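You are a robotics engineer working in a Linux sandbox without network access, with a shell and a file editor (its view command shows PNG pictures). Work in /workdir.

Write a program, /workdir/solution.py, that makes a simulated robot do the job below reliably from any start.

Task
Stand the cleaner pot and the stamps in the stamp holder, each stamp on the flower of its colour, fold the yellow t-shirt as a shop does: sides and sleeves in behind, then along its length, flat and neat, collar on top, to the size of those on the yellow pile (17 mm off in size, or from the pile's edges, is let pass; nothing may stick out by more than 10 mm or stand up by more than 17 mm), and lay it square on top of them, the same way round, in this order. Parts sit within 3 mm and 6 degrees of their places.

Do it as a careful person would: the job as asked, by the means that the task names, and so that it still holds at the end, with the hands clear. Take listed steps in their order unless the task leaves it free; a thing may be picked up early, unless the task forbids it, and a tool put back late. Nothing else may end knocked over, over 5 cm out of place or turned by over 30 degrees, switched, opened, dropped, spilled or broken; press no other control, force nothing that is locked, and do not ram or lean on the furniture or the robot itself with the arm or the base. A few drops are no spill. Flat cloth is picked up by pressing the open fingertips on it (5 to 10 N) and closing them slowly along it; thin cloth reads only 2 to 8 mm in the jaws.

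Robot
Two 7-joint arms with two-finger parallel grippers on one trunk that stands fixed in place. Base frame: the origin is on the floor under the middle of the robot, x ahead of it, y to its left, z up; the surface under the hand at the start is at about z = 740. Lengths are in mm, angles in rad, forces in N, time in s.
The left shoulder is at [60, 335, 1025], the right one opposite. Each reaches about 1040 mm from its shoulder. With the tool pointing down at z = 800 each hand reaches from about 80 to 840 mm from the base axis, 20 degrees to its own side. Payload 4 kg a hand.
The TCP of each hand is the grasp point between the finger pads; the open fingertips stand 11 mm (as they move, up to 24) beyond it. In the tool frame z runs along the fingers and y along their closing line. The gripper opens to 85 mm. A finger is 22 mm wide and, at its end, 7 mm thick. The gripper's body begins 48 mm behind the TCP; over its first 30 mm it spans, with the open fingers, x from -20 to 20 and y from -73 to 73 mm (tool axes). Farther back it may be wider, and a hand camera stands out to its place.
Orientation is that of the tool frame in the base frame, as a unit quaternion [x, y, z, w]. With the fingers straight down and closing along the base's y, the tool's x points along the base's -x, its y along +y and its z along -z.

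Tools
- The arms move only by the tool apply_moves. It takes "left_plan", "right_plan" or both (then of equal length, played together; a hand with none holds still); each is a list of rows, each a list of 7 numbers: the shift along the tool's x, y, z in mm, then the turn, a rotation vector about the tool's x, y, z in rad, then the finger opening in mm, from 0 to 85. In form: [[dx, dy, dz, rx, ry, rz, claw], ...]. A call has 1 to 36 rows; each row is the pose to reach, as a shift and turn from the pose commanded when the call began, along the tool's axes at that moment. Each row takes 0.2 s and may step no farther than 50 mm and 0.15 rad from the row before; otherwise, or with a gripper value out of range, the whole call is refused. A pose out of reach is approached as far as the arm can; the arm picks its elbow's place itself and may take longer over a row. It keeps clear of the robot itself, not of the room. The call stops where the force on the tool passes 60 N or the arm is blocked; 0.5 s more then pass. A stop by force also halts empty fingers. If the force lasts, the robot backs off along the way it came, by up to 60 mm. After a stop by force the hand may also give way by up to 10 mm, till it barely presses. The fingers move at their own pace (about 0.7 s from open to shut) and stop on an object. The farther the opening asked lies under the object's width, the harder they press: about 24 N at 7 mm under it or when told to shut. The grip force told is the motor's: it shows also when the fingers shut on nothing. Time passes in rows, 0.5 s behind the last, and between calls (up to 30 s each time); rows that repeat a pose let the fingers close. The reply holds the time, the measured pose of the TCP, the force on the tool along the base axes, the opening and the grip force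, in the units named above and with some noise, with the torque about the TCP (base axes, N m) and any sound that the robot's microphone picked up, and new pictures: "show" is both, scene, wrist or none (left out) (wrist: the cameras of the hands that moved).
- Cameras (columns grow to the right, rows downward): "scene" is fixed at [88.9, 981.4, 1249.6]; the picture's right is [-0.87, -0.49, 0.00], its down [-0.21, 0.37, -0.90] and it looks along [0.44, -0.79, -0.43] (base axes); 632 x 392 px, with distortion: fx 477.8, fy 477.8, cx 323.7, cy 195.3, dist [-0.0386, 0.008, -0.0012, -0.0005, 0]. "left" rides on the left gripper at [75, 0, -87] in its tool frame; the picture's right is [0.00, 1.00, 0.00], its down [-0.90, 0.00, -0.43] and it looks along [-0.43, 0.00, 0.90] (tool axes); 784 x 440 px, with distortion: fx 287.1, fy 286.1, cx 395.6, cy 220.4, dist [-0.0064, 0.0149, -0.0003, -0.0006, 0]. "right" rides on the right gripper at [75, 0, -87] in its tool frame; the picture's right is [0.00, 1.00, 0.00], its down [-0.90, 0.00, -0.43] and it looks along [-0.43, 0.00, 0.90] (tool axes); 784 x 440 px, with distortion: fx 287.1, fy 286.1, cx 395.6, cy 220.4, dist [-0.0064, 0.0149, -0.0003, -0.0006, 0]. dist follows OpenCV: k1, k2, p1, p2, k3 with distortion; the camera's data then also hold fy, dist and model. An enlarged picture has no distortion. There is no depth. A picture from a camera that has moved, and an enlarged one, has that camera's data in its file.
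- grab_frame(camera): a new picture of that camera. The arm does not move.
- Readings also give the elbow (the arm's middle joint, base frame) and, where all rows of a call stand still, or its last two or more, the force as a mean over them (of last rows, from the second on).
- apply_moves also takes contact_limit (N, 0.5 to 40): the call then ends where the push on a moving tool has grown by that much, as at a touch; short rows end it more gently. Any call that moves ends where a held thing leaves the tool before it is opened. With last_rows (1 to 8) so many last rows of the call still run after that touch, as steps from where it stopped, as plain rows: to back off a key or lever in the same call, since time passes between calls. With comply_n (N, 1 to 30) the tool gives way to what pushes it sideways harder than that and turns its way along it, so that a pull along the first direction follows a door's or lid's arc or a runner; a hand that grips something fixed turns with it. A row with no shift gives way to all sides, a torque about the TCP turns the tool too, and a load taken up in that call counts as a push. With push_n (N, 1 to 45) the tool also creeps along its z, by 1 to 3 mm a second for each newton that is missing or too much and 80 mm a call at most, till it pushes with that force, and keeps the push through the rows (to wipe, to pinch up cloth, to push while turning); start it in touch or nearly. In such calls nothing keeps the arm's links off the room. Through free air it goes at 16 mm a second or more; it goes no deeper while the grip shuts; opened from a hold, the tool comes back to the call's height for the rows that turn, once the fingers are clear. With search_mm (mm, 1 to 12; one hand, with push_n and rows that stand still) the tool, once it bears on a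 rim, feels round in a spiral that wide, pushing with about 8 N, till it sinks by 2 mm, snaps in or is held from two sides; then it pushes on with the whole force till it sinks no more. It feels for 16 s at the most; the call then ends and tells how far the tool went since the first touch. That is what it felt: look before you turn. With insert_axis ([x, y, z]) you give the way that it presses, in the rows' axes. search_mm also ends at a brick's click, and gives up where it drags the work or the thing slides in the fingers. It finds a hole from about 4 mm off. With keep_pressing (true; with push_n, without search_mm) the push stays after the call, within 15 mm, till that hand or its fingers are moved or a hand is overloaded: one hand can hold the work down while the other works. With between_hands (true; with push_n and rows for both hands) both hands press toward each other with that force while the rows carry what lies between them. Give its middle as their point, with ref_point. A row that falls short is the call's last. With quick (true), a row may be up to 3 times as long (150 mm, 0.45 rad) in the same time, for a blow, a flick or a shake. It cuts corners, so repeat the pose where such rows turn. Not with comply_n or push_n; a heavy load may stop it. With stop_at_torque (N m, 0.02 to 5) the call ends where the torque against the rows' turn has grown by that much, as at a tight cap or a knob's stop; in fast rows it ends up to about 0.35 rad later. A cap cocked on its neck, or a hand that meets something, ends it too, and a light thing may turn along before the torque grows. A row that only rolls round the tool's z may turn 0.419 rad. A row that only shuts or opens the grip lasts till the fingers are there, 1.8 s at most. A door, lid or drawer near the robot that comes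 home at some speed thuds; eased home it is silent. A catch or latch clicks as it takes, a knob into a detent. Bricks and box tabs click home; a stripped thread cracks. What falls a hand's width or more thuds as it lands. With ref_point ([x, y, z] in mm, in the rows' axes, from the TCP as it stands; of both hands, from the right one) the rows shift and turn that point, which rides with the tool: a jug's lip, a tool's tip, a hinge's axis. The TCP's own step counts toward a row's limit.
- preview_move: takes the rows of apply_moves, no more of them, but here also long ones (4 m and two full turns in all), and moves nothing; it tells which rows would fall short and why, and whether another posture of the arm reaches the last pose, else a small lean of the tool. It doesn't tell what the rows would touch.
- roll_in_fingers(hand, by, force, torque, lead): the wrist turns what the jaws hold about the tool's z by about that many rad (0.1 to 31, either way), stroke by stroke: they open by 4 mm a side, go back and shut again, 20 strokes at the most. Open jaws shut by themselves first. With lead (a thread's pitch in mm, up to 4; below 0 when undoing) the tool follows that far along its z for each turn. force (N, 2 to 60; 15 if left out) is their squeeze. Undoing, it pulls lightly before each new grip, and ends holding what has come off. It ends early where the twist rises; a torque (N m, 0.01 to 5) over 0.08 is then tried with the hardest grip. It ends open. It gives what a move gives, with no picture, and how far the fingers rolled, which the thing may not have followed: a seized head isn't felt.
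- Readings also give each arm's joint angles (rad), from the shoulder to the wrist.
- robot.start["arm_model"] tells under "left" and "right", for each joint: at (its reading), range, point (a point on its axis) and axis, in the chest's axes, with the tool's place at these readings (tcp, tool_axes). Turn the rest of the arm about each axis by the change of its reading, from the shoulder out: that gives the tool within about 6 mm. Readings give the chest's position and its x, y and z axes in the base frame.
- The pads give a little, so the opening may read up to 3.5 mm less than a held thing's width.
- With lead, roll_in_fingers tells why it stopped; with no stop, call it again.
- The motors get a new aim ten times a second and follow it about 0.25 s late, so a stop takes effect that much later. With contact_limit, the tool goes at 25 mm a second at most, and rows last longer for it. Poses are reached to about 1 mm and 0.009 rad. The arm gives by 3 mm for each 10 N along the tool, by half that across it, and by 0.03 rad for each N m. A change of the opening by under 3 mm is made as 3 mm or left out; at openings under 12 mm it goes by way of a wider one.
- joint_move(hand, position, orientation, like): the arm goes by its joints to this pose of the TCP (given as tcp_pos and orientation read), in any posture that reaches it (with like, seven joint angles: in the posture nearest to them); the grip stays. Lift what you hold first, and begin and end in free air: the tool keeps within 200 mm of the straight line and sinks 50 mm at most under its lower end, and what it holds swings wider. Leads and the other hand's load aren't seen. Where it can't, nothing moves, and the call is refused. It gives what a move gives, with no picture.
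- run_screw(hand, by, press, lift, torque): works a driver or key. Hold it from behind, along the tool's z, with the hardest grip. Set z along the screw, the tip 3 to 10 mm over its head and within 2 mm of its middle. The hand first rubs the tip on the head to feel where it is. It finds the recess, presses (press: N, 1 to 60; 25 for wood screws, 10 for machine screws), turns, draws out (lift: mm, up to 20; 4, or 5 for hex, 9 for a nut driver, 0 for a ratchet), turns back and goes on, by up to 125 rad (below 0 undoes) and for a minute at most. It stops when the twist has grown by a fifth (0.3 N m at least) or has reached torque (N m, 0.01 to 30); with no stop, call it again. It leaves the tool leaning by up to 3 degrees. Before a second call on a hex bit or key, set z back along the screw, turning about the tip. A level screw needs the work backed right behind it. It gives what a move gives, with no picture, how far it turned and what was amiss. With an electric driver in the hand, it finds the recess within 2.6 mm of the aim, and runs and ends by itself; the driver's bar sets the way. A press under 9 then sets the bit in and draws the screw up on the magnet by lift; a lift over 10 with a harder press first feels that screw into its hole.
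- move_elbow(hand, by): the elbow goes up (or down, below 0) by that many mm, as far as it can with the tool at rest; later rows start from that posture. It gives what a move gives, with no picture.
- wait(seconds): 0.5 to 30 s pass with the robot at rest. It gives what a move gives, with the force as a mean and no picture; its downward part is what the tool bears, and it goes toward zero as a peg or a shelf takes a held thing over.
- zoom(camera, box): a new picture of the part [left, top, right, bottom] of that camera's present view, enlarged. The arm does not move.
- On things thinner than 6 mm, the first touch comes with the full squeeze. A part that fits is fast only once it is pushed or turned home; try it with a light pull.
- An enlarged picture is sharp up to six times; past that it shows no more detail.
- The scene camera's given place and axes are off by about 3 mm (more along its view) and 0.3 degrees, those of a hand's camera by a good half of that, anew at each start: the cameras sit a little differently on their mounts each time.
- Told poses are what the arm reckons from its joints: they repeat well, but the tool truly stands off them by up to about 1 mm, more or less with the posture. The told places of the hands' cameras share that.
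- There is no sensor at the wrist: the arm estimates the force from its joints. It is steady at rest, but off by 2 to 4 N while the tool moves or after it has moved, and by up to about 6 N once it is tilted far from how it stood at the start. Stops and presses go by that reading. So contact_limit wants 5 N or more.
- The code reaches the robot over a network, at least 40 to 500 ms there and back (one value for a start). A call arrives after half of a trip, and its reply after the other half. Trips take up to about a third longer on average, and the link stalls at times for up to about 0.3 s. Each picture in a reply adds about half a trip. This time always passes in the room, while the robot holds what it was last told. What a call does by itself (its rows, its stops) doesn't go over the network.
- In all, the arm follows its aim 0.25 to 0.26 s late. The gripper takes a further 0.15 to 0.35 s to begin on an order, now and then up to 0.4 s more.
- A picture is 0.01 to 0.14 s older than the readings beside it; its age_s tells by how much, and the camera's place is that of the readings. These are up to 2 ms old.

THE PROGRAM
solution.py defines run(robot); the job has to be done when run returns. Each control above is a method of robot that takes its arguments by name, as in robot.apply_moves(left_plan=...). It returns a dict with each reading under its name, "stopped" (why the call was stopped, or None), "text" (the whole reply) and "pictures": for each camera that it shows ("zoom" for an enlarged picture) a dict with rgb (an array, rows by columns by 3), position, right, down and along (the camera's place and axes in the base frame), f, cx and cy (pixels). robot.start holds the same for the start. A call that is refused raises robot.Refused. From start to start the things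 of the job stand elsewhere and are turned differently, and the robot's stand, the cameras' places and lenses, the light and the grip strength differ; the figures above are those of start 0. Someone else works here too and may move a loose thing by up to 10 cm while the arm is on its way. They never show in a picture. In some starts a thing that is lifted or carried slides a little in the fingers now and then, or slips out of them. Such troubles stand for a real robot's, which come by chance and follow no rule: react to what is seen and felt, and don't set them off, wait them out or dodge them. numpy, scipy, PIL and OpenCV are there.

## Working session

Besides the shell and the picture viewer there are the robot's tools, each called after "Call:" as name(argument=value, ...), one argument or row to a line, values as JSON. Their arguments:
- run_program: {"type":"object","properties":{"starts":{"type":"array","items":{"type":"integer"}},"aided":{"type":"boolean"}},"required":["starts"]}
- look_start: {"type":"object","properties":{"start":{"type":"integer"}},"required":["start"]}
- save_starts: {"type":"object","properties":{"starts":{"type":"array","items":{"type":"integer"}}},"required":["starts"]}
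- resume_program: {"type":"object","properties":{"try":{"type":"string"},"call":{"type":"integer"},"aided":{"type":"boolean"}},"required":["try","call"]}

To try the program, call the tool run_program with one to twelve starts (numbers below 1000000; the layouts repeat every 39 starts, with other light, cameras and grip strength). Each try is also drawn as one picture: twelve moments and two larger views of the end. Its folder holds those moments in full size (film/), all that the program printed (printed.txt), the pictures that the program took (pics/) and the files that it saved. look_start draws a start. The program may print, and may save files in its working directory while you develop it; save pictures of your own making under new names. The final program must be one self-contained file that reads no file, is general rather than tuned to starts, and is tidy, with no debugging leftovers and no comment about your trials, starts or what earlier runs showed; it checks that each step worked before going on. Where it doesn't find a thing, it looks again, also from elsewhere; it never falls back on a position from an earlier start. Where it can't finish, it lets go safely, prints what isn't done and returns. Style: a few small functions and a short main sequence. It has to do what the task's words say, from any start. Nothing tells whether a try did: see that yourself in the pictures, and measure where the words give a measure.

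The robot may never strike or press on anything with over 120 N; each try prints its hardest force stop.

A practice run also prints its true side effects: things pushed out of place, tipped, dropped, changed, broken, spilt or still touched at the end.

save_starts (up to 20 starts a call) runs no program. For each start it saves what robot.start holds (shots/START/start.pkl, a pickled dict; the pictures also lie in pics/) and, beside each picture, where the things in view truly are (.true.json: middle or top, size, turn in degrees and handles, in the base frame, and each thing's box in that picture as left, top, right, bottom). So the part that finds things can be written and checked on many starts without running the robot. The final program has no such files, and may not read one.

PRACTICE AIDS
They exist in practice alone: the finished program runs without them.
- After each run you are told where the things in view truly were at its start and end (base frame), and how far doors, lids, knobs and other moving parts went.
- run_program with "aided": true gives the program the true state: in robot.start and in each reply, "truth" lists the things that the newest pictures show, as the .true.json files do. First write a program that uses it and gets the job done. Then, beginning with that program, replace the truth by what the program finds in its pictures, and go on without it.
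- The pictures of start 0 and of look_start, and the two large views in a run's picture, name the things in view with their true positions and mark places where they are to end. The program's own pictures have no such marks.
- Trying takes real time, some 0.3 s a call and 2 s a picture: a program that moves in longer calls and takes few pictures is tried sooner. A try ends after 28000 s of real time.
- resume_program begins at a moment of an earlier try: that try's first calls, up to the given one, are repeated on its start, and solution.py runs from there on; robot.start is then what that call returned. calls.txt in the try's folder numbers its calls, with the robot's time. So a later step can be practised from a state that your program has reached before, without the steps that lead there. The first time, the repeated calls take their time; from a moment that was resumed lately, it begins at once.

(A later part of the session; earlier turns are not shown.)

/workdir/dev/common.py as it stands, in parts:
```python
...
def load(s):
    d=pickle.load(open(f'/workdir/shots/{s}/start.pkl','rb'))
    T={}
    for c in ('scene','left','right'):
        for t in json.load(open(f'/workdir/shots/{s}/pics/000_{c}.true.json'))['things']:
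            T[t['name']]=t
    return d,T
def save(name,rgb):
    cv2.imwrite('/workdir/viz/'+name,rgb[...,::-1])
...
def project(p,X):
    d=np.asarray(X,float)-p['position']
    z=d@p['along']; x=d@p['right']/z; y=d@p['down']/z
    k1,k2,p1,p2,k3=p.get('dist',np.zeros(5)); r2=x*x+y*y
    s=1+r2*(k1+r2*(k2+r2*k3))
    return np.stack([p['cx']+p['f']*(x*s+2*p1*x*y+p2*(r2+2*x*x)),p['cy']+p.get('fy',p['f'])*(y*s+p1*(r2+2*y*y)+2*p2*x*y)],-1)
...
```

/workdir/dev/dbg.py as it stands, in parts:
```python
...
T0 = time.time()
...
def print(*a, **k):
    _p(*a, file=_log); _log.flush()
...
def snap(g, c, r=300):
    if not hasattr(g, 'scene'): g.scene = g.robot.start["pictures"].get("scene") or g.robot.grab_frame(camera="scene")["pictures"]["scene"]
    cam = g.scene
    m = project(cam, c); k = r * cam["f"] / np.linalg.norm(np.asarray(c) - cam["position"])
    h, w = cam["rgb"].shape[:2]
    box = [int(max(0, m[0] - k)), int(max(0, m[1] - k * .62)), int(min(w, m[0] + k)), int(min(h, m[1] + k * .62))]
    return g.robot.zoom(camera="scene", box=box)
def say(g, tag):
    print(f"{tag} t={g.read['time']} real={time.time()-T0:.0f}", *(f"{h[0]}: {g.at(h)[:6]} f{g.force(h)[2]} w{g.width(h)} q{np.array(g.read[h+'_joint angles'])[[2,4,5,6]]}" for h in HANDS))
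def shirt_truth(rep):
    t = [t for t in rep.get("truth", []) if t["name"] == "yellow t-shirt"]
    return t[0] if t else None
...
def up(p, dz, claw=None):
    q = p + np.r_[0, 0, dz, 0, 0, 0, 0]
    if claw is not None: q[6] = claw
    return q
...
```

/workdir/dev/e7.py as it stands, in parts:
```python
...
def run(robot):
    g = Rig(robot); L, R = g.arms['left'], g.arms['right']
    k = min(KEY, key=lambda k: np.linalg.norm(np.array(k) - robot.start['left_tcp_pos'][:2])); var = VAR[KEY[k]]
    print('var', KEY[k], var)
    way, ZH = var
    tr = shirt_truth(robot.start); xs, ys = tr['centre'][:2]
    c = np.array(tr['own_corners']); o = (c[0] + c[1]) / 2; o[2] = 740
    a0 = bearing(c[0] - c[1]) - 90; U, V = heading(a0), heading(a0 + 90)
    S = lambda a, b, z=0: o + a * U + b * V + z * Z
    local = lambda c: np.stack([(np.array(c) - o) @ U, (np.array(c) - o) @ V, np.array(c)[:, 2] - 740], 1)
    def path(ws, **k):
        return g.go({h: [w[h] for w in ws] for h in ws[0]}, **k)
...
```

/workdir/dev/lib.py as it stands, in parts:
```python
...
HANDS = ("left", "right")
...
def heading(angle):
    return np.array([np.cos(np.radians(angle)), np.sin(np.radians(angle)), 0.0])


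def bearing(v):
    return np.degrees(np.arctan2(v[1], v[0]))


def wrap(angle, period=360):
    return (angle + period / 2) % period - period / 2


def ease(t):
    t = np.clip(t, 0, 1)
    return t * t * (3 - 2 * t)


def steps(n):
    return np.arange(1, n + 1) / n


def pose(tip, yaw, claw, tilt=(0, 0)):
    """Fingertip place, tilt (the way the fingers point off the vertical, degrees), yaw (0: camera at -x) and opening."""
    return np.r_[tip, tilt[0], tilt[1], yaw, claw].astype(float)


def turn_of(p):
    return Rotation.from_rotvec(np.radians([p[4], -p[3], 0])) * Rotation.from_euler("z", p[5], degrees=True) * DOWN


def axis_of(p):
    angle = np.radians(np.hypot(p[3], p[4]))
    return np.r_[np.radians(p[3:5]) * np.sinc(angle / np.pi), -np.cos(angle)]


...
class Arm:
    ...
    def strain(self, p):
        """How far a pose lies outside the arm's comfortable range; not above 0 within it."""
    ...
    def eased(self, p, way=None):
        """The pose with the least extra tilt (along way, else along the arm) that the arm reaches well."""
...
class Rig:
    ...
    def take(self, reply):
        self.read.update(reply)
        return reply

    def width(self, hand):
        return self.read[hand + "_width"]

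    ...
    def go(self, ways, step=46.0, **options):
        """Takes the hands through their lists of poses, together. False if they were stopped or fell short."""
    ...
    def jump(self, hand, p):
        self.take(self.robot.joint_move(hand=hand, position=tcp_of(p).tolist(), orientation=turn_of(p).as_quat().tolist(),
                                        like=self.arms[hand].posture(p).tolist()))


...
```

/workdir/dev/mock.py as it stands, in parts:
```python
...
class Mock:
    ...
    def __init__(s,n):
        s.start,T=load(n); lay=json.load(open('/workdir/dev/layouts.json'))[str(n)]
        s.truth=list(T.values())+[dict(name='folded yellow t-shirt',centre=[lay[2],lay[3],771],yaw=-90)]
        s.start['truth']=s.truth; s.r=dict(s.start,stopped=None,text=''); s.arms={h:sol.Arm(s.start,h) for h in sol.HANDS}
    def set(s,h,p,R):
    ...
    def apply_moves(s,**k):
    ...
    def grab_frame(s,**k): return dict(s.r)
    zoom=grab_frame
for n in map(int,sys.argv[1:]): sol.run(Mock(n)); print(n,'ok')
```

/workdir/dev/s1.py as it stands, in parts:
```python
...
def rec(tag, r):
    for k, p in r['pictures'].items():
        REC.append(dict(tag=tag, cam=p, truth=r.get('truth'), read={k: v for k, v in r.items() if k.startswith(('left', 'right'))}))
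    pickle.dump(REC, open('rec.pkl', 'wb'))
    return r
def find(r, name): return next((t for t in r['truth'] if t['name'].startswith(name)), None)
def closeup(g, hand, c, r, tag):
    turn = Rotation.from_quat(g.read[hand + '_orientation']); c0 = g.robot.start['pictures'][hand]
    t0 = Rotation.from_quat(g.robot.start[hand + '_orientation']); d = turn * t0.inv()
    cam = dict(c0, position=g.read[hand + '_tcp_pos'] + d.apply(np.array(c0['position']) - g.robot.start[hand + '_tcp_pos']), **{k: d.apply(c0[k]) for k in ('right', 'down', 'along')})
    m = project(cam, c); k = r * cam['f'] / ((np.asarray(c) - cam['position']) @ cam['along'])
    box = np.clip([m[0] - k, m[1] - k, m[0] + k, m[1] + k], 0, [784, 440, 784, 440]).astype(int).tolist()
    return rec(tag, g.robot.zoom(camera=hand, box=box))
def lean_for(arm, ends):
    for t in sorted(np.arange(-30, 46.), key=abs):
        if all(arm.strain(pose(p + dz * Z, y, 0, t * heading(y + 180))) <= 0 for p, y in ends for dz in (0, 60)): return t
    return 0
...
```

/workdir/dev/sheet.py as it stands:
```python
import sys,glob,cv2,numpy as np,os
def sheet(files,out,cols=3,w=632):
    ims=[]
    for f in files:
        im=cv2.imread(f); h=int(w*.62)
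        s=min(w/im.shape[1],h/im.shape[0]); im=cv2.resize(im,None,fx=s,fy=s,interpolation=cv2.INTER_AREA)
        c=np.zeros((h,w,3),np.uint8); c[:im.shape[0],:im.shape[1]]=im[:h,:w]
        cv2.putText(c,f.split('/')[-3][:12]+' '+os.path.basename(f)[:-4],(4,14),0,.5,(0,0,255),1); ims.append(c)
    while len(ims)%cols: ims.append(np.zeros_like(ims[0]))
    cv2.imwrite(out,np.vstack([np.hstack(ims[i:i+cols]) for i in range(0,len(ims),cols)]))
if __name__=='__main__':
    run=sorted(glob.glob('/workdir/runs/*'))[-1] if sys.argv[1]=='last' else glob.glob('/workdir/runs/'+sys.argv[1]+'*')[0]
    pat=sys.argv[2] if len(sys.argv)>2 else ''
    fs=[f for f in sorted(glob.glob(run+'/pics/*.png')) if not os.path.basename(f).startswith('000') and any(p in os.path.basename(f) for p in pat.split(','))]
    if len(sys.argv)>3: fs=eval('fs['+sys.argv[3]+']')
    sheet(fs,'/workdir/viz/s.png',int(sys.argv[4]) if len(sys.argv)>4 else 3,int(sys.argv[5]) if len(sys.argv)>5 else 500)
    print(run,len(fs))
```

```bash
cd /workdir; cat runs/013_start0/log.txt | cut -c1-150 | head -40; grep -h '!!' runs/013_*/log.txt | cut -c1-250 | sort | uniq -c; tail -8 runs/013_start24/log.txt | cut -c1-330; ls runs/013_start0/pics | grep png | tr '\n' ' '; python3 dev/sheet.py 013_start0 "" 0:12 3 520
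```

```text
survey t=15.3 real=16 l: [ 559.9  334.9 1069.9   25.    -0.1  180.1] f-0.3 w85.1 q[-0.9  0.3  0.9 -0.2] r: [ 559.7 -335.2 1069.7   25.1   -0.1  180.1]
holder [621. 400. 751.] 0.0
spot [346.  169.2] pot [ 707. -271.  769.]
lean 0.0
pot grip t=23.3 real=33 l: [599.1 400.1 880.4  25.   -0.1 180.1] f0.6 w85.1 q[-0.6  0.6  0.4 -0.4] r: [ 707.5 -271.9  772.     0.1   -0.1  185.7] f0.6
  !! stopped in row 2 (right hand): the force on the tool changed by as much as was asked; the commanded pose now lies on the row's line, as far along
pot down False t=31.3 real=47 l: [598.8 400.4 880.3  25.   -0.1 180.1] f0.7 w85.1 q[-0.6  0.6  0.4 -0.4] r: [346.2 169.2 771.8   0.    0.  240.8] f1.6
lean 0.0
pot grip t=42.6 real=61 l: [346.8 170.6 771.3  -0.1  -0.1 149.8] f1.5 w40.5 q[-0.6  0.7  0.5 -0.7] r: [ 479.1 -333.2  951.1    0.    -0.2  180.2] f-1.
  !! stopped in row 2 (left hand): the force on the tool changed by as much as was asked; the commanded pose now lies on the row's line, as far along 
pot down False t=49.1 real=72 l: [683.4 399.4 784.7   0.   -0.1 180. ] f0.1 w40.5 q[-0.6  0.5  1.2 -0.2] r: [ 479.2 -333.2  951.1    0.    -0.2  180.2
{'name': 'cleaner pot', 'centre': [683.0, 399.0, 782.0], 'size': [41.0, 41.0, 58.0], 'yaw': -106.0, 'tilt': 0, 'foot_top_z': [753.0, 811.0]}
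purple {'name': 'purple fabric stamp', 'centre': [446.0, 479.0, 764.0], 'size': [40.0, 32.0, 48.0], 'yaw': -11.0, 'tilt': 0, 'foot_top_z': [740.0, 788
grip t=57.2 real=84 l: [446.7 478.7 763.3   0.    0.2 259. ] f0.4 w23.7 q[-0.2  0.3  0.6 -1.3] r: [ 479.1 -333.2  951.1    0.    -0.2  180.2] f-0.2 w8
  !! stopped in row 2 (left hand): the force on the tool changed by as much as was asked; the commanded pose now lies on the row's line, as far along 
purple down False t=64.3 real=96 l: [621.2 458.4 776.3   0.3   0.2 179.7] f0.7 w23.7 q[-0.6  0.5  1.  -0.1] r: [ 479.1 -333.2  951.1    0.    -0.2  18
pink {'name': 'pink fabric stamp', 'centre': [440.0, 320.0, 764.0], 'size': [40.0, 32.0, 48.0], 'yaw': -90.0, 'tilt': 0, 'foot_top_z': [740.0, 788.0]}
grip t=70.9 real=105 l: [440.1 320.  762.5  -0.2  -0.3 179.8] f-0.1 w23.7 q[-0.5  0.6  0.6 -0.6] r: [ 479.1 -333.2  951.1    0.    -0.2  180.2] f0.2 w
  !! stopped in row 2 (left hand): the force on the tool changed by as much as was asked; the commanded pose now lies on the row's line, as far along 
pink down False t=76.2 real=112 l: [621.7 399.6 775.6   0.5   0.  180.3] f1.5 w23.7 q[-0.6  0.5  1.  -0.3] r: [ 479.1 -333.2  951.1    0.    -0.2  180
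orange {'name': 'orange fabric stamp', 'centre': [479.0, 381.0, 764.0], 'size': [40.0, 32.0, 48.0], 'yaw': -86.0, 'tilt': 0, 'foot_top_z': [740.0, 788
grip t=82.4 real=120 l: [478.5 380.5 763.4  -0.5  -0.1 183.8] f0.2 w23.7 q[-0.5  0.6  0.7 -0.5] r: [ 479.1 -333.2  951.1    0.    -0.2  180.2] f1.4 w8
  !! stopped in row 2 (left hand): the force on the tool changed by as much as was asked; the commanded pose now lies on the row's line, as far along 
orange down False t=87.4 real=128 l: [621.3 342.8 776.2  -0.1  -0.1 180.1] f0.7 w23.7 q[-0.6  0.5  1.  -0.3] r: [ 479.1 -333.2  951.1    0.    -0.2  1
red {'name': 'red fabric stamp', 'centre': [400.0, 541.0, 764.0], 'size': [40.0, 32.0, 48.0], 'yaw': -64.0, 'tilt': 0, 'foot_top_z': [740.0, 788.0]} l
grip t=94.3 real=138 l: [399.9 540.6 762.6  -0.3  -0.2 206.1] f1.4 w23.7 q[-0.4  0.5  0.6 -0.3] r: [ 479.1 -333.2  951.1    0.    -0.2  180.2] f-0.7 w
  !! stopped in row 2 (left hand): the force on the tool changed by as much as was asked; the commanded pose now lies on the row's line, as far along 
red down False t=99.9 real=149 l: [555.9 458.  783.1  -0.3   0.2 180.3] f1.0 w23.7 q[-0.6  0.5  0.9 -0.2] r: [ 479.1 -333.2  951.1    0.    -0.2  180.
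blue {'name': 'blue fabric stamp', 'centre': [437.0, 249.0, 764.0], 'size': [40.0, 32.0, 48.0], 'yaw': -86.0, 'tilt': 0, 'foot_top_z': [740.0, 788.0]}
grip t=106.3 real=158 l: [436.9 248.2 763.   -0.1  -0.3 183.8] f0.0 w23.7 q[-0.5  0.5  0.6 -0.8] r: [ 479.2 -333.2  951.1    0.    -0.2  180.2] f0.2 w
  !! stopped in row 2 (left hand): the force on the tool changed by as much as was asked; the commanded pose now lies on the row's line, as far along 
blue down False t=111.6 real=166 l: [555.5 399.9 775.8   0.1   0.1 180.2] f0.1 w23.7 q[-0.5  0.5  0.8 -0.3] r: [ 479.1 -333.2  951.1    0.    -0.2  18
green {'name': 'green fabric stamp', 'centre': [364.0, 431.0, 764.0], 'size': [40.0, 32.0, 48.0], 'yaw': -52.0, 'tilt': 0, 'foot_top_z': [740.0, 788.0
grip t=118.0 real=175 l: [364.3 430.9 762.6  -0.1  -0.  218.2] f0.0 w23.7 q[-0.3  0.5  0.4 -0.8] r: [ 479.2 -333.2  951.1    0.    -0.2  180.2] f-0.4 
  !! stopped in row 2 (left hand): the force on the tool changed by as much as was asked; the commanded pose now lies on the row's line, as far along 
green down False t=123.9 real=185 l: [556.5 342.9 775.5  -0.   -0.1 179.8] f1.8 w23.7 q[-0.5  0.5  0.8 -0.4] r: [ 479.1 -333.2  951.1    0.    -0.2  1
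red fabric stamp [552.0, 457.0, 780.0] -90.0 16 [753.0, 807.0]
blue fabric stamp [556.0, 399.0, 777.0] -90.0 0 [753.0, 801.0]
green fabric stamp [556.0, 343.0, 777.0] -90.0 0 [753.0, 801.0]
purple fabric stamp [622.0, 457.0, 777.0] -90.0 0 [753.0, 801.0]
      1   !! None ['left hand out of reach, approached as far as the arm can: row 6 (row 6: joint 4 at its end (1 is at the shoulder); short by 38.0 mm and 0.0 rad)']
      1   !! None ['left hand out of reach, approached as far as the arm can: row 7 (row 7: joint 4 at its end (1 is at the shoulder); short by 39.0 mm and 0.105 rad)']
      1   !! None ['right hand out of reach, approached as far as the arm can: row 1 (row 1: joint 4 at its end (1 is at the shoulder); short by 4.0 mm and 0.07 rad)']
     35   !! stopped in row 2 (left hand): the force on the tool changed by as much as was asked; the commanded pose now lies on the row's line, as far along as the tool got []
      4   !! stopped in row 2 (right hand): the force on the tool changed by as much as was asked; the commanded pose now lies on the row's line, as far along as the tool got []
lean 0
  !! None ['right hand out of reach, approached as far as the arm can: row 1 (row 1: joint 4 at its end (1 is at the shoulder); short by 4.0 mm and 0.07 rad)']
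pot grip t=23.9 real=34 l: [698.9 301.3 879.6  25.    0.2 180. ] f-1.0 w85.1 q[-0.6  0.7  0.6 -0.6] r: [ 928.  -315.4  865.7   26.1    0.9  181.5] f1.7 w70.0 q[-0.6  0.6  1.3  0. ]
pot down True t=30.6 real=43 l: [698.9 301.3 879.5  25.    0.1 179.9] f-1.0 w85.1 q[-0.6  0.7  0.6 -0.6] r: [526.   81.  766.6  -0.   -0.3 221.7] f0.6 w0.0 q[-0.7  0.6  1.2 -0.4]
lean 5.0
  !! None ['left hand out of reach, approached as far as the arm can: row 6 (row 6: joint 4 at its end (1 is at the shoulder); short by 38.0 mm and 0.0 rad)']
pot grip t=42.1 real=56 l: [685.5 -76.5 854.9   4.4  -2.3 152.1] f0.0 w70.4 q[-0.6  0.7  1.7 -0.1] r: [ 481.7 -335.9  947.    -0.1    0.6  180.5] f0.3 w85.1 q[-0.7  0.3  1.1 -0.2]
  !! None ['left hand out of reach, approached as far as the arm can: row 7 (row 7: joint 4 at its end (1 is at the shoulder); short by 39.0 mm and 0.105 rad)']
000_left.png 000_right.png 000_scene.png 005_left.png 006_right.png 008_zoom.png 010_zoom.png 015_zoom.png 020_zoom.png 024_zoom.png 028_zoom.png 031_zoom.png 034_zoom.png 037_zoom.png 042_zoom.png 051_zoom.png 060_zoom.png 063_zoom.png 066_zoom.png 071_zoom.png 080_zoom.png 085_zoom.png 089_zoom.png /workdir/runs/013_start0 12
```

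View /workdir/viz/s.png

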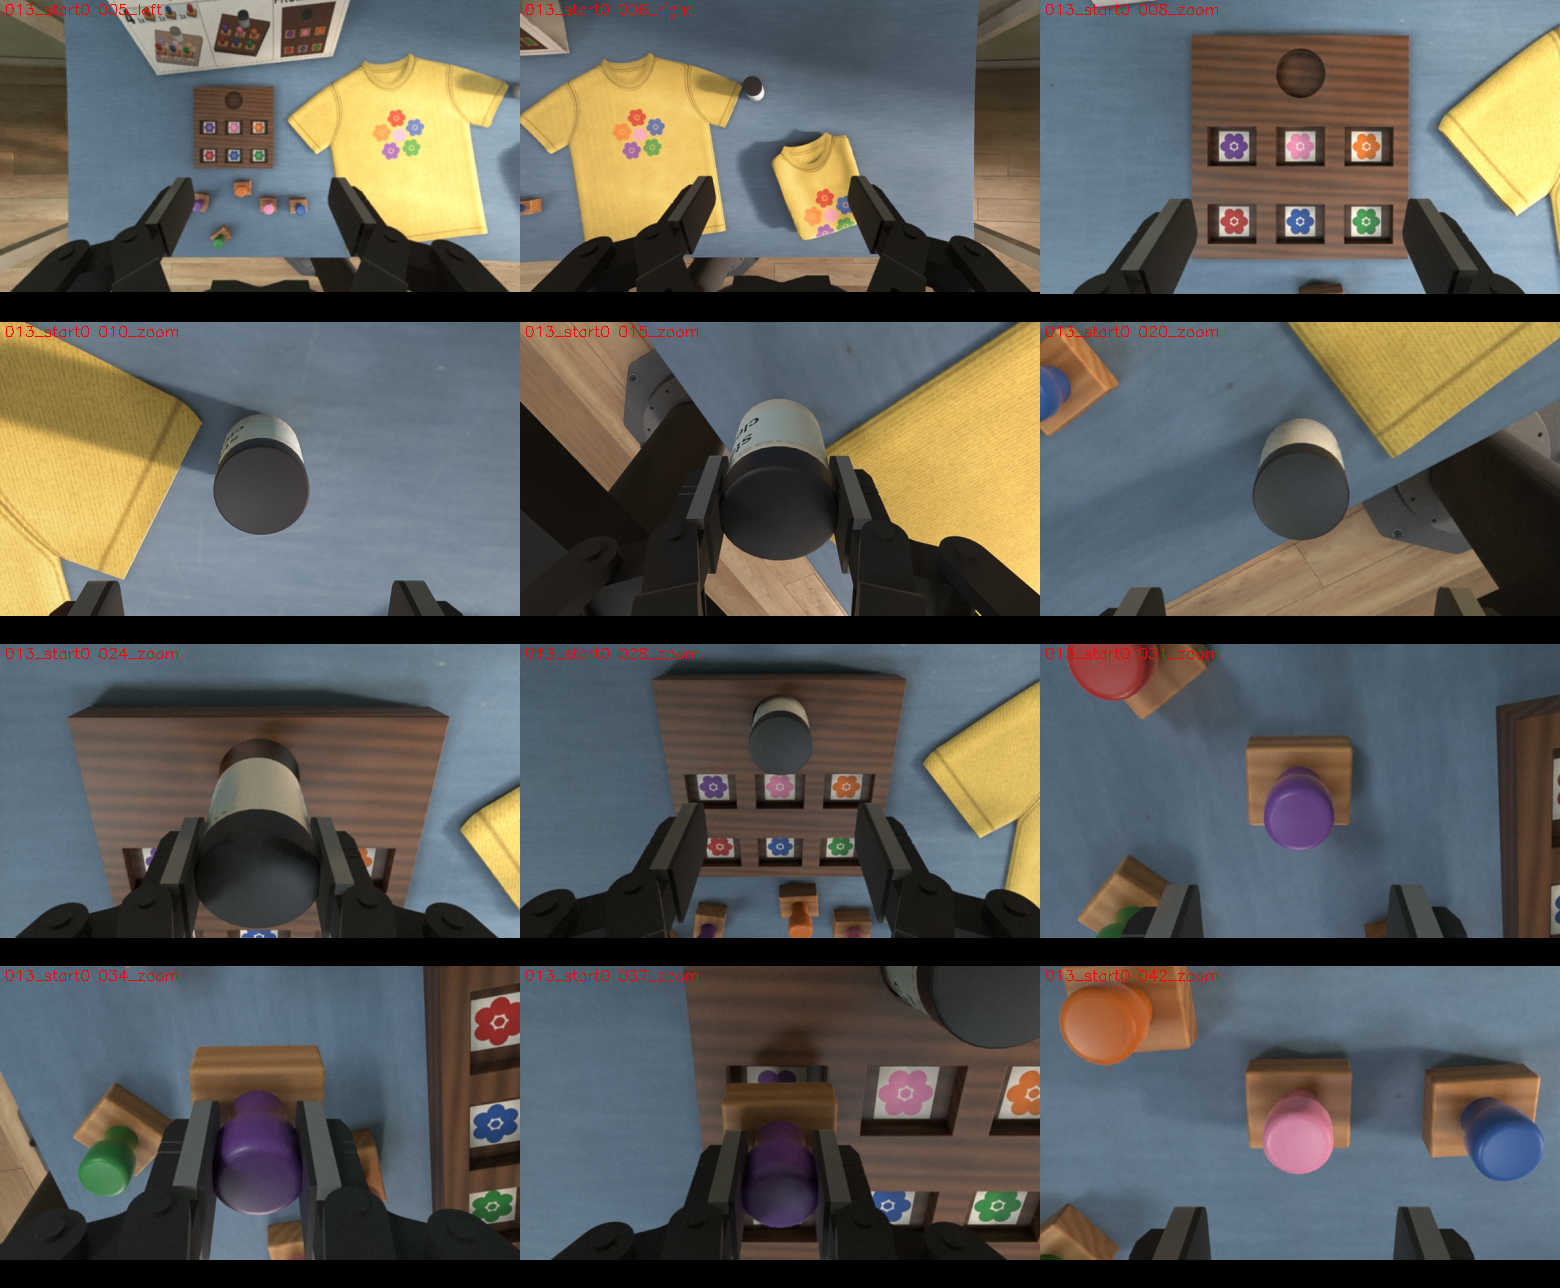

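```bash
cd /workdir
cat > dev/c1.py <<'EOF'
import sys; sys.path.insert(0,'/workdir/dev')
from common import *
np.set_printoptions(precision=2,suppress=True,linewidth=200)
rows={}
for s in range(39):
    d,T=load(s)
    for h in ('left','right'):
        p=d['pictures'][h]; im=p['rgb'].astype(float)
        def col(X,r=1):
            m=project(p,X).round().astype(int)
            if 3<m[0]<780 and 3<m[1]<250: return im[m[1]-r:m[1]+r+1,m[0]-r:m[0]+r+1].reshape(-1,3).mean(0)
        f=im[:250].reshape(-1,3); b=f[(f[:,2]>f[:,0]*1.15)&(f[:,2]>f[:,1])]
        tab=np.median(b,0); rows.setdefault('table abs',[]).append(tab); rows.setdefault('table chroma',[]).append(np.log(tab/tab[1])); rows.setdefault('frac',[]).append([len(b)/len(f)]*3)
        def add(n,c):
            if c is not None: rows.setdefault(n,[]).append(c/tab*[95,120,145])
        for n,t in T.items():
            c=np.array(t['centre'],float)
            if 'fabric' in n:
                add(n,col(np.r_[c[:2],788])); a=np.radians(t['yaw']); u=np.array([np.cos(a),np.sin(a),0])
                q=[c+k*16*u for k in(1,-1)]; q=min(q,key=lambda q:np.linalg.norm(q-p['position'])); add('wood',col(np.r_[q[:2],756],0))
            if n=='stamp holder':
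                add('holder',col(c+[55,55,11],3)); add('label',col(c+[0+10.5,10.5,2],0))
                for k,(a,b) in dict(purple=(0,57),pink=(0,0),orange=(0,-57),red=(-65,57),blue=(-65,0),green=(-65,-57)).items(): add('L'+k,col(c+[a+7,b,2],0))
            if n=='yellow t-shirt': add('shirt',col(c+[-100,-16,0],3))
            if n=='cleaner pot': add('lid',col(c+[0,0,29],2))
for n,v in rows.items():
    v=np.array(v); 
    hsv=cv2.cvtColor((v/255).astype(np.float32)[None],cv2.COLOR_RGB2HSV)[0] if 'chroma' not in n else v
    print(f'{n:22s}',len(v),np.median(v,0).round(2),'pct5',np.percentile(v,3,0).round(2),'pct95',np.percentile(v,97,0).round(2),'| hsv',np.percentile(hsv,3,0),np.median(hsv,0),np.percentile(hsv,97,0))
ims=[cv2.resize(load(s)[0]['pictures']['left']['rgb'],(260,146),interpolation=cv2.INTER_AREA) for s in range(36)]
save('a.png',np.vstack([np.hstack(ims[i:i+6]) for i in range(0,36,6)]))
EOF
python3 dev/c1.py
```

```text
table abs              78 [ 92.5 117.  136.5] pct5 [ 73.31  94.   112.31] pct95 [128.45 157.   180.14] | hsv [202.85   0.24   0.44] [207.8    0.31   0.54] [211.64   0.39   0.71]
table chroma           78 [-0.22  0.    0.16] pct5 [-0.29  0.    0.1 ] pct95 [-0.15  0.    0.22] | hsv [-0.29  0.    0.1 ] [-0.22  0.    0.16] [-0.15  0.    0.22]
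frac                   78 [0.47 0.47 0.47] pct5 [0.24 0.24 0.24] pct95 [0.65 0.65 0.65] | hsv [0. 0. 0.] [0. 0. 0.] [0. 0. 0.]
red fabric stamp       33 [169.08  62.41  60.7 ] pct5 [152.97  56.26  52.85] pct95 [189.12  95.65  97.48] | hsv [0.09 0.5  0.6 ] [1.57 0.65 0.66] [359.89   0.68   0.74]
wood                   360 [142.05 105.48  71.49] pct5 [92.59 70.16 48.05] pct95 [178.68 138.2  102.46] | hsv [24.56  0.38  0.36] [28.02  0.49  0.56] [32.48  0.56  0.7 ]
blue fabric stamp      63 [ 54.15  92.27 164.17] pct5 [ 45.61  79.74 146.03] pct95 [ 78.44 114.75 193.03] | hsv [218.59   0.58   0.57] [219.46   0.66   0.64] [220.46   0.7    0.76]
green fabric stamp     55 [ 62.57 133.33  77.74] pct5 [ 52.69 120.89  66.27] pct95 [ 87.36 154.   103.22] | hsv [130.94   0.42   0.47] [132.75   0.54   0.52] [136.31   0.57   0.6 ]
purple fabric stamp    37 [106.8   71.45 145.75] pct5 [ 95.54  65.02 129.89] pct95 [122.21  84.27 164.09] | hsv [266.05   0.46   0.51] [268.3    0.51   0.57] [271.17   0.52   0.64]
pink fabric stamp      64 [215.84 143.22 181.41] pct5 [191.76 126.2  164.09] pct95 [241.94 161.46 204.02] | hsv [307.2    0.22   0.76] [329.2    0.34   0.85] [332.44   0.38   0.95]
orange fabric stamp    61 [199.36 114.06  55.84] pct5 [175.99  98.79  45.03] pct95 [228.24 136.59  85.87] | hsv [22.59  0.59  0.69] [24.36  0.73  0.78] [28.97  0.76  0.9 ]
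Lred                   39 [142.88  52.8   53.37] pct5 [112.48  40.69  38.7 ] pct95 [171.18 143.66 137.94] | hsv [0.48 0.19 0.44] [1.61 0.62 0.56] [359.58   0.69   0.67]
Lblue                  44 [ 50.91  81.74 136.83] pct5 [ 35.16  62.37 109.86] pct95 [146.07 158.72 185.29] | hsv [216.09   0.1    0.43] [219.59   0.63   0.54] [221.85   0.69   0.73]
Lgreen                 46 [ 56.38 120.97  71.58] pct5 [42.44 96.36 55.16] pct95 [139.54 164.05 141.56] | hsv [111.08   0.11   0.38] [133.06   0.52   0.47] [137.67   0.59   0.64]
shirt                  64 [196.24 178.1   99.82] pct5 [159.17 140.96  76.04] pct95 [239.58 216.74 124.84] | hsv [46.6   0.46  0.62] [48.32  0.49  0.77] [51.21  0.53  0.94]
holder                 4 [93.65 68.61 54.42] pct5 [87.67 64.08 49.72] pct95 [104.68  78.7   61.47] | hsv [21.28  0.41  0.34] [22.53  0.42  0.37] [24.06  0.44  0.41]
label                  20 [165.95 162.39 159.96] pct5 [62.36 53.17 46.78] pct95 [221.6  218.28 212.41] | hsv [22.4   0.02  0.24] [42.14  0.06  0.65] [348.35   0.38   0.88]
Lpurple                16 [ 90.26  61.3  125.36] pct5 [ 75.02  50.9  104.59] pct95 [141.65 125.08 164.35] | hsv [264.24   0.16   0.41] [267.82   0.49   0.49] [270.64   0.54   0.64]
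Lpink                  20 [175.56 123.91 152.87] pct5 [153.06  98.3  129.99] pct95 [220.2  167.37 198.3 ] | hsv [317.96   0.18   0.6 ] [327.35   0.32   0.69] [335.21   0.36   0.86]
Lorange                20 [174.63 105.04  51.77] pct5 [151.9   84.51  36.86] pct95 [219.98 152.49 115.9 ] | hsv [23.27  0.37  0.6 ] [24.67  0.7   0.68] [27.16  0.76  0.86]
```

View /workdir/viz/a.png

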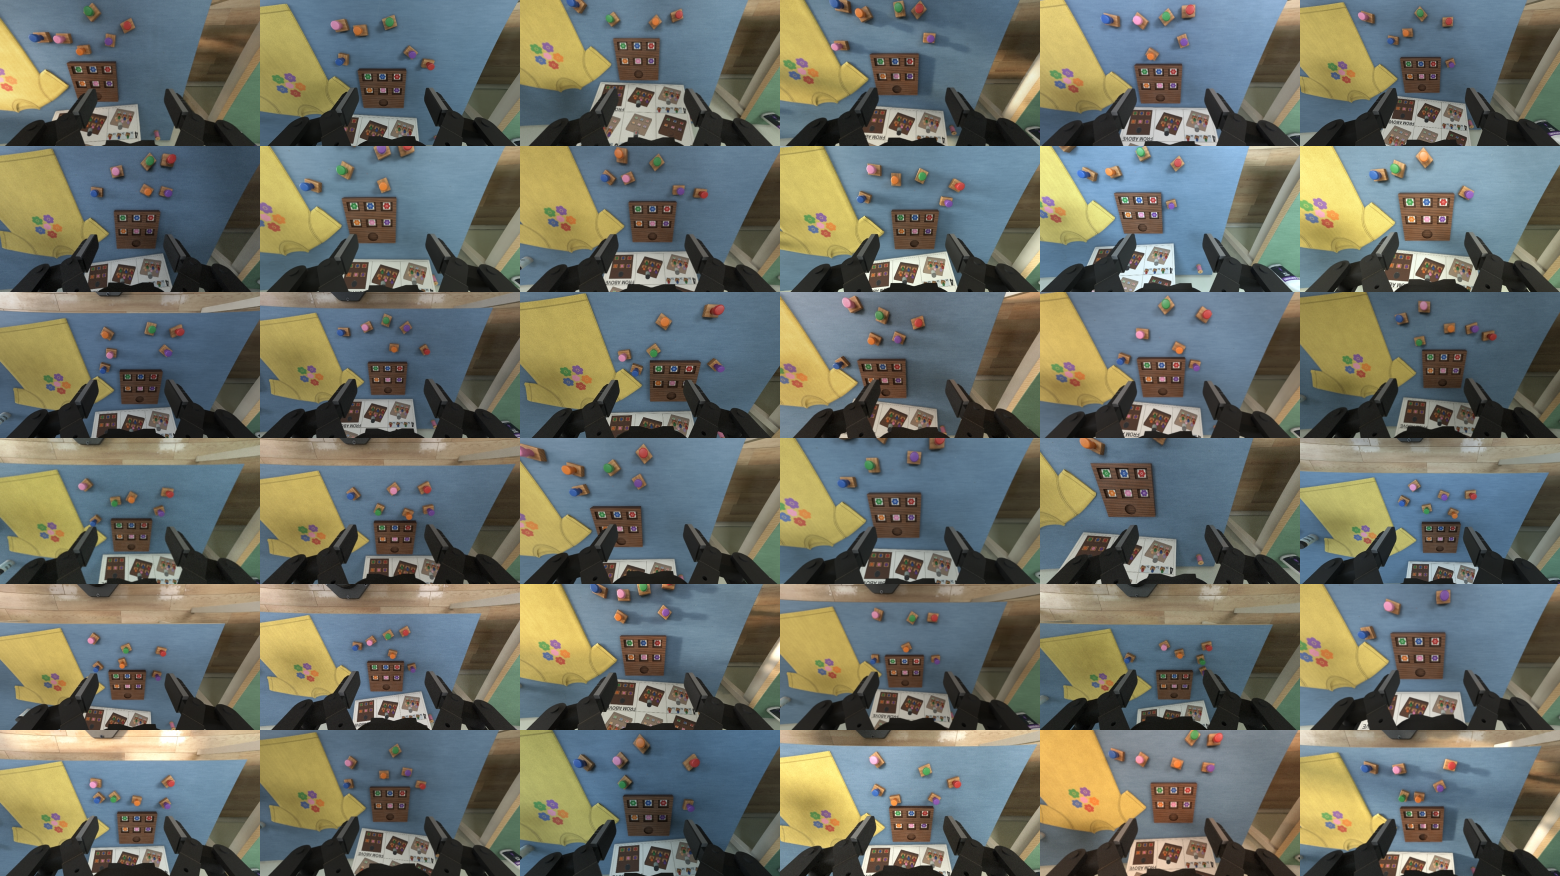

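```bash
cd /workdir; python3 - <<'EOF'
import sys; sys.path.insert(0,'dev')
from common import *
keys={tuple(int(round(v)) for v in load(s)[0]['left_tcp_pos'][:2]):s for s in range(39)}
s1=open('dev/s1.py').read()
head=s1[:s1.index('def lean_for')]
open('dev/s2.py','w').write(f"\nKEY = {keys}\n"+head+'''
def layout(robot): return KEY[min(KEY, key=lambda k: np.linalg.norm(np.array(k) - robot.start['left_tcp_pos'][:2]))]
def grip_pose(xy, z, yaw, t, claw):
    p = pose(np.r_[xy[:2], z + 12], yaw, claw, t * heading(yaw + 180)); p[:3] += 12 * axis_of(p); return p
def lean_for(arm, ends):
    def worst(t): return [min((max(0, *(arm.strain(grip_pose(p, p[2] + dz, y, t, 0)) for dz in (0, 50))), i, y) for i, y in enumerate(ys)) for p, ys in ends]
    t = min(sorted(np.arange(-30, 46., 2), key=abs), key=lambda t: max(w[0] for w in worst(t)))
    return t, [w[2] for w in worst(t)]
def around(arm, p): return bearing(p[:2] - arm.shoulder[:2]) + 180 + np.array([0, 30, -30, 60, -60, 90, -90])
def seat(g, p, off, tag):
    q = p + np.r_[off[0], off[1], 0, 0, 0, off[2], 0]
    g.go(dict(left=[up(q, 30), up(q, 12), up(q, 12)])); a = g.at('left'); t0 = g.read['time']
    r = g.take(g.robot.apply_moves(left_plan=[[0] * 7] * 2, push_n=8, search_mm=4, insert_axis=turn_of(p).inv().apply(-Z).tolist()))
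    print(tag, 'off', off, 'hover', (a - q)[:6], 'end', (g.at('left') - p)[:6], 'dt', round(g.read['time'] - t0, 1), r['stopped'], [l[:200] for l in r['text'].split('\\n') if 'search' in l or 'touch' in l][:1])
def stamps(g):
    robot = g.robot; L, R = g.arms['left'], g.arms['right']; rng = np.random.default_rng(layout(robot))
    for h, y in (('left', 335), ('right', -335)):
        g.jump(h, g.arms[h].eased(pose([500, y, 1070], 180, 85, (25, 0))))
    rl = rec('survey', robot.grab_frame(camera='left')); rr = rec('survey', robot.grab_frame(camera='right'))
    T = {t['name']: t for r in (robot.start, rl, rr) for t in r['truth']}
    pile = max((t for t in rr['truth'] if 'folded' in t['name']), key=lambda t: t['centre'][2])
    hc = np.array(T['stamp holder']['centre'], float); ha = T['stamp holder']['yaw'] + 90
    H = lambda a, b, z: np.r_[(hc + a * heading(ha) + b * heading(ha + 90))[:2], z]
    pot = np.array(T['cleaner pot']['centre'], float); xs, ys = T['yellow t-shirt']['centre'][:2]
    others = np.array([t['centre'][:2] for n, t in T.items() if 'fabric' in n])
    cands = [np.array([xs + a, ys + b]) for a in range(-230, -60, 10) for b in (-1, 1) for b in [b * 205 + (a * .16)]]
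    spot = max(cands, key=lambda c: min(np.linalg.norm(others - c, axis=1).min(), np.abs(pile['centre'][:2] - c).max() - 100, 110) - max(0, max(np.linalg.norm(c - a.shoulder[:2]) for a in (L, R)) - 700))
    zp = 772; spot = np.r_[spot, zp]; pot[2] = zp
    t, (ya, yb) = lean_for(R, [(pot, around(R, pot)), (spot, around(R, spot))]); print('lean', t, ya, yb)
    g.go(dict(right=R.eased(up(grip_pose(pot, zp, ya, t, 70), 100)))); r = closeup(g, 'right', pot, 70, 'pot')
    pot = np.array(find(r, 'cleaner')['centre'], float); a, b = grip_pose(pot, zp, ya, t, 70), grip_pose(spot, zp, yb, t, 0)
    g.go(dict(right=[up(a, 45), a, up(a, 0, 0), up(a, 0, 0)]))
    g.go(dict(right=[up(a, 45, 0), R.eased(up(a, 110, 0)), R.eased(up(b, 110)), up(b, 45), up(b, 8)]))
    g.go(dict(right=up(b, -4)), contact_limit=8); p = g.at('right')
    g.go(dict(right=[up(p, 0, 70), up(p, 0, 70), up(p, 45, 70), R.eased(up(p, 110, 70)), R.eased(pose([480, -335, 950], 180, 85))]))
    place = H(62, 0, zp + 13)
    t, (ya, yb) = lean_for(L, [(spot, around(L, spot)), (place, [180])]); print('lean', t, ya, yb)
    g.go(dict(left=L.eased(up(grip_pose(spot, zp, ya, t, 70), 100)))); r = closeup(g, 'left', spot, 70, 'pot2')
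    pot = np.array(find(r, 'cleaner')['centre'], float); a = grip_pose(pot, zp, ya, t, 70); b = grip_pose(place, place[2], yb, t, 0)
    g.go(dict(left=[up(a, 45), a, up(a, 0, 0), up(a, 0, 0)]))
    g.go(dict(left=[up(a, 45, 0), L.eased(up(a, 100, 0)), L.eased(up(b, 90))]))
    seat(g, b, rng.integers(-2, 3, 3), 'pot'); p = g.at('left')
    g.go(dict(left=[up(p, 0, 60), up(p, 0, 60), up(p, 45, 60), L.eased(up(p, 80, 60))]))
    for name, (pa, pb) in dict(purple=(0, 57.3), pink=(0, 0), orange=(0, -57.3), red=(-65, 57.3), blue=(-65, 0), green=(-65, -57.3)).items():
        s = T[name + ' fabric stamp']; place = H(pa, pb, 776)
        for k in range(2):
            c = np.r_[s['centre'][:2], 763.]
            t, (ya, yb) = lean_for(L, [(c, [180 + wrap(s['yaw'] + 90, 180)]), (place, [180 + ha])])
            a, b = grip_pose(c, 763, ya, t, 45), grip_pose(place, 776, yb, t, 0)
            if k == 0:
                g.go(dict(left=L.eased(up(a, 75)))); r = closeup(g, 'left', c, 55, 'stamp ' + name); s = find(r, name) or s
        g.go(dict(left=[up(a, 45), a, up(a, 0, 0), up(a, 0, 0)]))
        g.go(dict(left=[up(a, 80, 0), up(b, 67)]))
        seat(g, b, rng.integers(-2, 3, 3), name); p = g.at('left')
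        g.go(dict(left=[up(p, 0, 36), up(p, 0, 36), up(p, 65, 36)]))
    g.go(dict(left=L.eased(pose(H(-22, 0, 900), 180, 85, (25, 0))))); r = closeup(g, 'left', H(0, 0, 762), 125, 'end')
    print('placed', [(t['name'][:4], t['centre'][2], t.get('tilt')) for t in r['truth'] if 'fabric' in t['name'] or 'pot' in t['name']])
    return T, pile
''')
EOF
cat > dev/e8.py <<'EOF'

# op2 variants: (closing direction, inset along u, inset across, opening)
VAR = {0:('u',14,8,22), 5:('v',14,6,28), 7:('d',10,10,26), 2:('u',10,12,20), 13:('v',12,12,22), 15:('d',6,6,30), 23:('u',16,4,28), 24:('u',14,8,22), 37:('u',18,12,28), 31:('v',16,0,36)}
def pinch(g, tgt, force=7, over=8, hold=5):
    if not g.go({h: [np.r_[p[:3] - k * axis_of(p), p[3:]] for k in (over + 30, over + 10, over)] for h, p in tgt.items()}): return False
    w = next(iter(tgt.values()))[6]
    cl = [w] * hold + [w * .72, 12, 0, 0]
    r = g.take(g.robot.apply_moves(**{h + '_plan': [[0, 0, 0, 0, 0, 0, float(c)] for c in cl] for h in tgt}, push_n=force))
    g.claw.update({h: 0 for h in tgt}); print('pinch', *((g.width(h), (g.at(h) - p)[:3]) for h, p in tgt.items()), r['stopped'], 'real', round(time.time() - T0))
    return min(g.width(h) for h in tgt) > 1

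def letgo(g, hands, w=18):
    at = {h: g.at(h) for h in hands}
    g.go({h: [np.r_[p[:3] - k * axis_of(p), p[3:6], w] for k in (0, 6, 25)] + [g.arms[h].eased(np.r_[p[:3] - 25 * axis_of(p) + 50 * Z, p[3:6], w])] for h, p in at.items()})

def run(robot):
    g = Rig(robot); L, R = g.arms['left'], g.arms['right']
    n = layout(robot); var = VAR.get(n, VAR[0]); print('var', n, var)
    T, pile = stamps(g)
    pc = np.r_[pile['centre'][:2], 776]; pa = pile['yaw'] + 90; print('pile', pc, pa)
    tr = T['yellow t-shirt']; xs, ys = tr['centre'][:2]
    c = np.array(tr['own_corners']); o = (c[0] + c[1]) / 2; o[2] = 740
    a0 = bearing(c[0] - c[1]) - 90
    def frame(o, a): return lambda u, w, z=0: o + u * heading(a) + w * heading(a + 90) + z * Z
    def path(ws, **k): return g.go({h: [w[h] for w in ws] for h in ws[0]}, **k)
    def look(hand, c, high, tag, yaw=180):
        other = HANDS[hand == 'left']; arm = g.arms[other]; f = heading(yaw - 180)
        g.go({other: arm.eased(pose([470, arm.side * 480, 960], np.clip(g.at(other)[5], 130, 230), 30))})
        g.go({hand: g.arms[hand].eased(pose(c - 21 * f + (high - 132) * Z, yaw, 85, 25 * f))})
        return shirt_truth(rec(tag, robot.grab_frame(camera=hand)))
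    S0 = frame(o, a0); h = -90; U, V = heading(h), heading(h + 90)
    gap = (T['stamp holder']['centre'][1] - 95, pc[1] + 115)
    o1 = np.array([max(480, xs - 150), min(gap[0] - 45, max(gap[1] + 465, 170)), 740.]); S = frame(o1, h); print('strip at', o1)
    local = lambda c: np.stack([(np.array(c) - o1) @ U, (np.array(c) - o1) @ V], 1)
    tgt = dict(right=R.eased(pose(S0(398, 92), a0 + 180, 28), heading(a0)), left=L.eased(pose(S0(22, 92), a0 + 180, 28), heading(a0)))
    g.go(dict(left=L.eased(up(tgt['left'], 170))))
    g.go(dict(right=R.eased(up(tgt['right'], 120)), left=L.eased(up(tgt['left'], 80))))
    if not pinch(g, tgt): return
    def bar(m, a, t=0):
        return {k: g.arms[k].eased(pose(m + s * 188 * heading(a), a + 180, 0, t * heading(a + 90))) for k, s in (('left', -1), ('right', 1))}
    ws = [bar(S0(210, 92 - 60 * ease(t), 4 + 376 * ease(.1 + .9 * t)), a0) for t in steps(12)]
    m0, m1 = S0(210, 32, 380), S(210, 270, 380)
    ws += [bar(m0 + (m1 - m0) * ease(t), a0 + (h - a0) * ease(t), 35 * ease(t)) for t in steps(18)]
    ws += [bar(m1, h, 35)] * 3
    ws += [bar(S(210, w, z), h, 35) for w, z in [(272, 362), (270, 348), (262, 335), (244, 320), (219, 300)]] + [bar(S(210, 219 - 290 * t, 300 - 284 * t), h, 35) for t in steps(12)] + [bar(S(210, -91, 12), h, 35)]
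    ok = path(ws); say(g, 'laid1')
    if not ok: return
    letgo(g, HANDS)
    tr = look('right', S(240, 0), 380, 'down'); loc = local(tr['own_corners']); print('down', loc.ravel(), 'corners', local(tr['corners']).ravel(), tr['top_z'])
    way, iu, iv, w = var
    yaws = dict(u=(180, 180), v=(90, 90), d=(135, 150))[way]
    hem = loc[1] + [iu, -iv]; cuff = loc[2] + (-iu * np.array([.9, .45]) * .3 - (iv + 8) * np.array([0, 1.]))
    we = loc[1, 1] - 65.5
    tgt = {k: g.arms[k].eased(pose(S(*p), y, w), heading(y + 180)) for k, p, y in zip(HANDS, (hem, cuff), yaws)}
    if R.strain(tgt['right']) > 0: tgt['right'] = R.eased(pose(S(*cuff), 180, w), heading(0))
    path([{k: g.arms[k].eased(up(p, 150)) for k, p in tgt.items()}])
    if not pinch(g, tgt): return
    def arc(w0, w1, t, h, z1): return (w0 + w1) / 2 + (w0 - w1) / 2 * np.cos(np.pi * t), 3 + (z1 - 3) * t + h * np.sin(np.pi * t)
    ws = [{k: g.arms[k].eased(pose(S(p[0], *arc(p[1], 2 * we - p[1] + 27, t, .8 * (p[1] - we - 12), z1)), tgt[k][5], 0, tgt[k][3:5] * (1 - ease(t * 1.3)) + 40 * ease(t * 1.3) * V[:2]))
           for k, p, z1 in zip(HANDS, (hem, cuff), (12, 18))} for t in steps(14)]
    ok = path(ws); say(g, 'laid2')
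    if not ok: return
    letgo(g, HANDS)
    tr = look('right', S(225, -50), 290, 'strip'); loc = local(tr['corners']); print('strip', loc.ravel(), tr['top_z']); snap(g, S(220, 0), 260)
    wc = loc[:, 1].mean(); u0 = np.sort(loc[:, 0])[:2].mean()
    def two(c, a, half, claw=0, t=0, pinching=False):
        out = {}
        for k, s in (('left', 1), ('right', -1)):
            arm, p = g.arms[k], c + s * half * heading(a + 90)
            f = ease(a / 90)
            out[k] = arm.eased(pose(p, a + 180, claw, (t - s * 10 * f) * heading(a) - s * 12 * (1 - f) * heading(a + 90)), heading(a) if pinching else None)
        return out
    tgt = two(S(u0 + 405, wc), 90, 68, 34, pinching=True)
    g.go(dict(right=R.eased(up(tgt['right'], 130))))
    path([{k: g.arms[k].eased(up(p, 130)) for k, p in tgt.items()}])
    if not pinch(g, tgt, over=18, hold=7): return
    ws = [two(S(u0 + arc(405, 27, t, 80, 24)[0], wc, arc(405, 27, t, 80, 24)[1]), 90, 68, 0, -15 * ease(t * 1.5)) for t in steps(18)]
    ok = path(ws); say(g, 'laid3')
    if not ok: return
    letgo(g, HANDS)
    tr = look('left', S(u0 + 105, wc - 30), 260, 'packet'); loc = local(tr['corners']); print('packet', loc.ravel(), tr['top_z']); snap(g, S(110, wc), 170)
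    uf = np.sort(loc[:, 0])[2:].mean(); wc = loc[:, 1].mean(); ug = u0 + 28; d = uf - ug; hf = 70
    tgt = two(S(ug, wc), 90, hf, 40, pinching=True)
    g.go(dict(left=L.eased(up(tgt['left'], 130))))
    path([{k: g.arms[k].eased(up(p, 130)) for k, p in tgt.items()}])
    if not pinch(g, tgt, 9, over=32, hold=10): return
    corner = pc + 62 * heading(pa) + hf * heading(pa + 90)
    delta = max(0, np.linalg.norm((corner - L.shoulder)[:2]) - 910) * heading(pa - 45); print('delta', delta, 'd', d)
    P = frame(pc - delta, pa)
    ws = [two(S(uf - 15 - (d - 15) * np.cos(t * np.pi / 2), wc, 10 + 255 * np.sin(t * np.pi / 2)), 90, hf) for t in steps(9)]
    a, b = S(uf - 15, wc, 265), P(-100, 0, 229)
    ws += [two(a + (b - a) * ease(t), 90 + (pa - 90) * ease(t), hf) for t in steps(20)]
    ok = path(ws + ws[-1:] * 2); snap(g, P(-100, 0, 110), 240); say(g, 'hang')
    ok = ok and path([two(P(-100 + (d - 20) * np.sin(t * np.pi / 2) ** 1.3, 0, 18 + (d - 10) * max(0, np.cos(t * np.pi / 2)) ** 1.3), pa, hf) for t in steps(12)]); say(g, 'laid4')
    if delta.any():
        letgo(g, ['left'], 24); p = g.at('right')
        g.go(dict(right=[R.eased(p + np.r_[delta * t, 0, 0, 0, 0]) for t in steps(8)]))
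    letgo(g, ['right'] if delta.any() else HANDS, 24)
    g.go(dict(left=L.eased(pose([450, 100, 980], 180, 30))))
    t = look('right', pc - 30 * heading(pa), 250, 'final', pa + 180); snap(g, pc, 180)
    if t: print('onpile', np.stack([(np.array(t['corners']) - pc) @ heading(pa), (np.array(t['corners']) - pc) @ heading(pa + 90)], 1).ravel(), t['top_z'])
EOF
cat dev/lib.py dev/dbg.py dev/s2.py dev/e8.py > solution.py
python3 - <<'EOF'
s=open('/workdir/dev/mock.py').read()
s=s.replace("s.start['truth']=s.truth;","s.truth+=[] if 'stamp holder' in T else [dict(name='stamp holder',centre=[lay[0]+45,lay[1]+400,751],yaw=-90)]\n        s.start['truth']=s.truth;")
s=s.replace("for n in map","def fake(g):\n    T={t['name']:t for t in g.robot.truth}; return T,T['folded yellow t-shirt']\nif os.environ.get('SKIP'): sol.stamps=fake\nsol.rec=lambda t,r:r\nfor n in map")
open('/workdir/dev/mock.py','w').write(s)
EOF
python3 dev/mock.py 0 24 2>&1 | tail -20 | cut -c1-200
```

```text
wrist right 245 [ 147. -327. 1005.]
wrist right 236 [ 137. -327.  997.]
wrist right 234 [ 128. -327.  989.]
wrist right 237 [ 118. -328.  980.]
wrist right 245 [ 109. -328.  971.]
wrist right 253 [  33. -303.  848.]
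wrist right 218 [  70. -281.  855.]
wrist right 191 [ 107. -260.  861.]
wrist right 173 [ 145. -238.  868.]
wrist right 170 [ 182. -216.  874.]
wrist right 182 [ 220. -195.  881.]
wrist right 206 [ 257. -173.  888.]
wrist right 239 [ 295. -152.  894.]
wrist left 733 [ 802. -357.  867.]
wrist left 746 [ 814. -357.  829.]
wrist left 752 [ 818. -357.  803.]
wrist left 752 [ 818. -357.  803.]
wrist left 746 [ 814. -353.  805.]
wrist left 728 [ 803. -339.  812.]
24 ok
```

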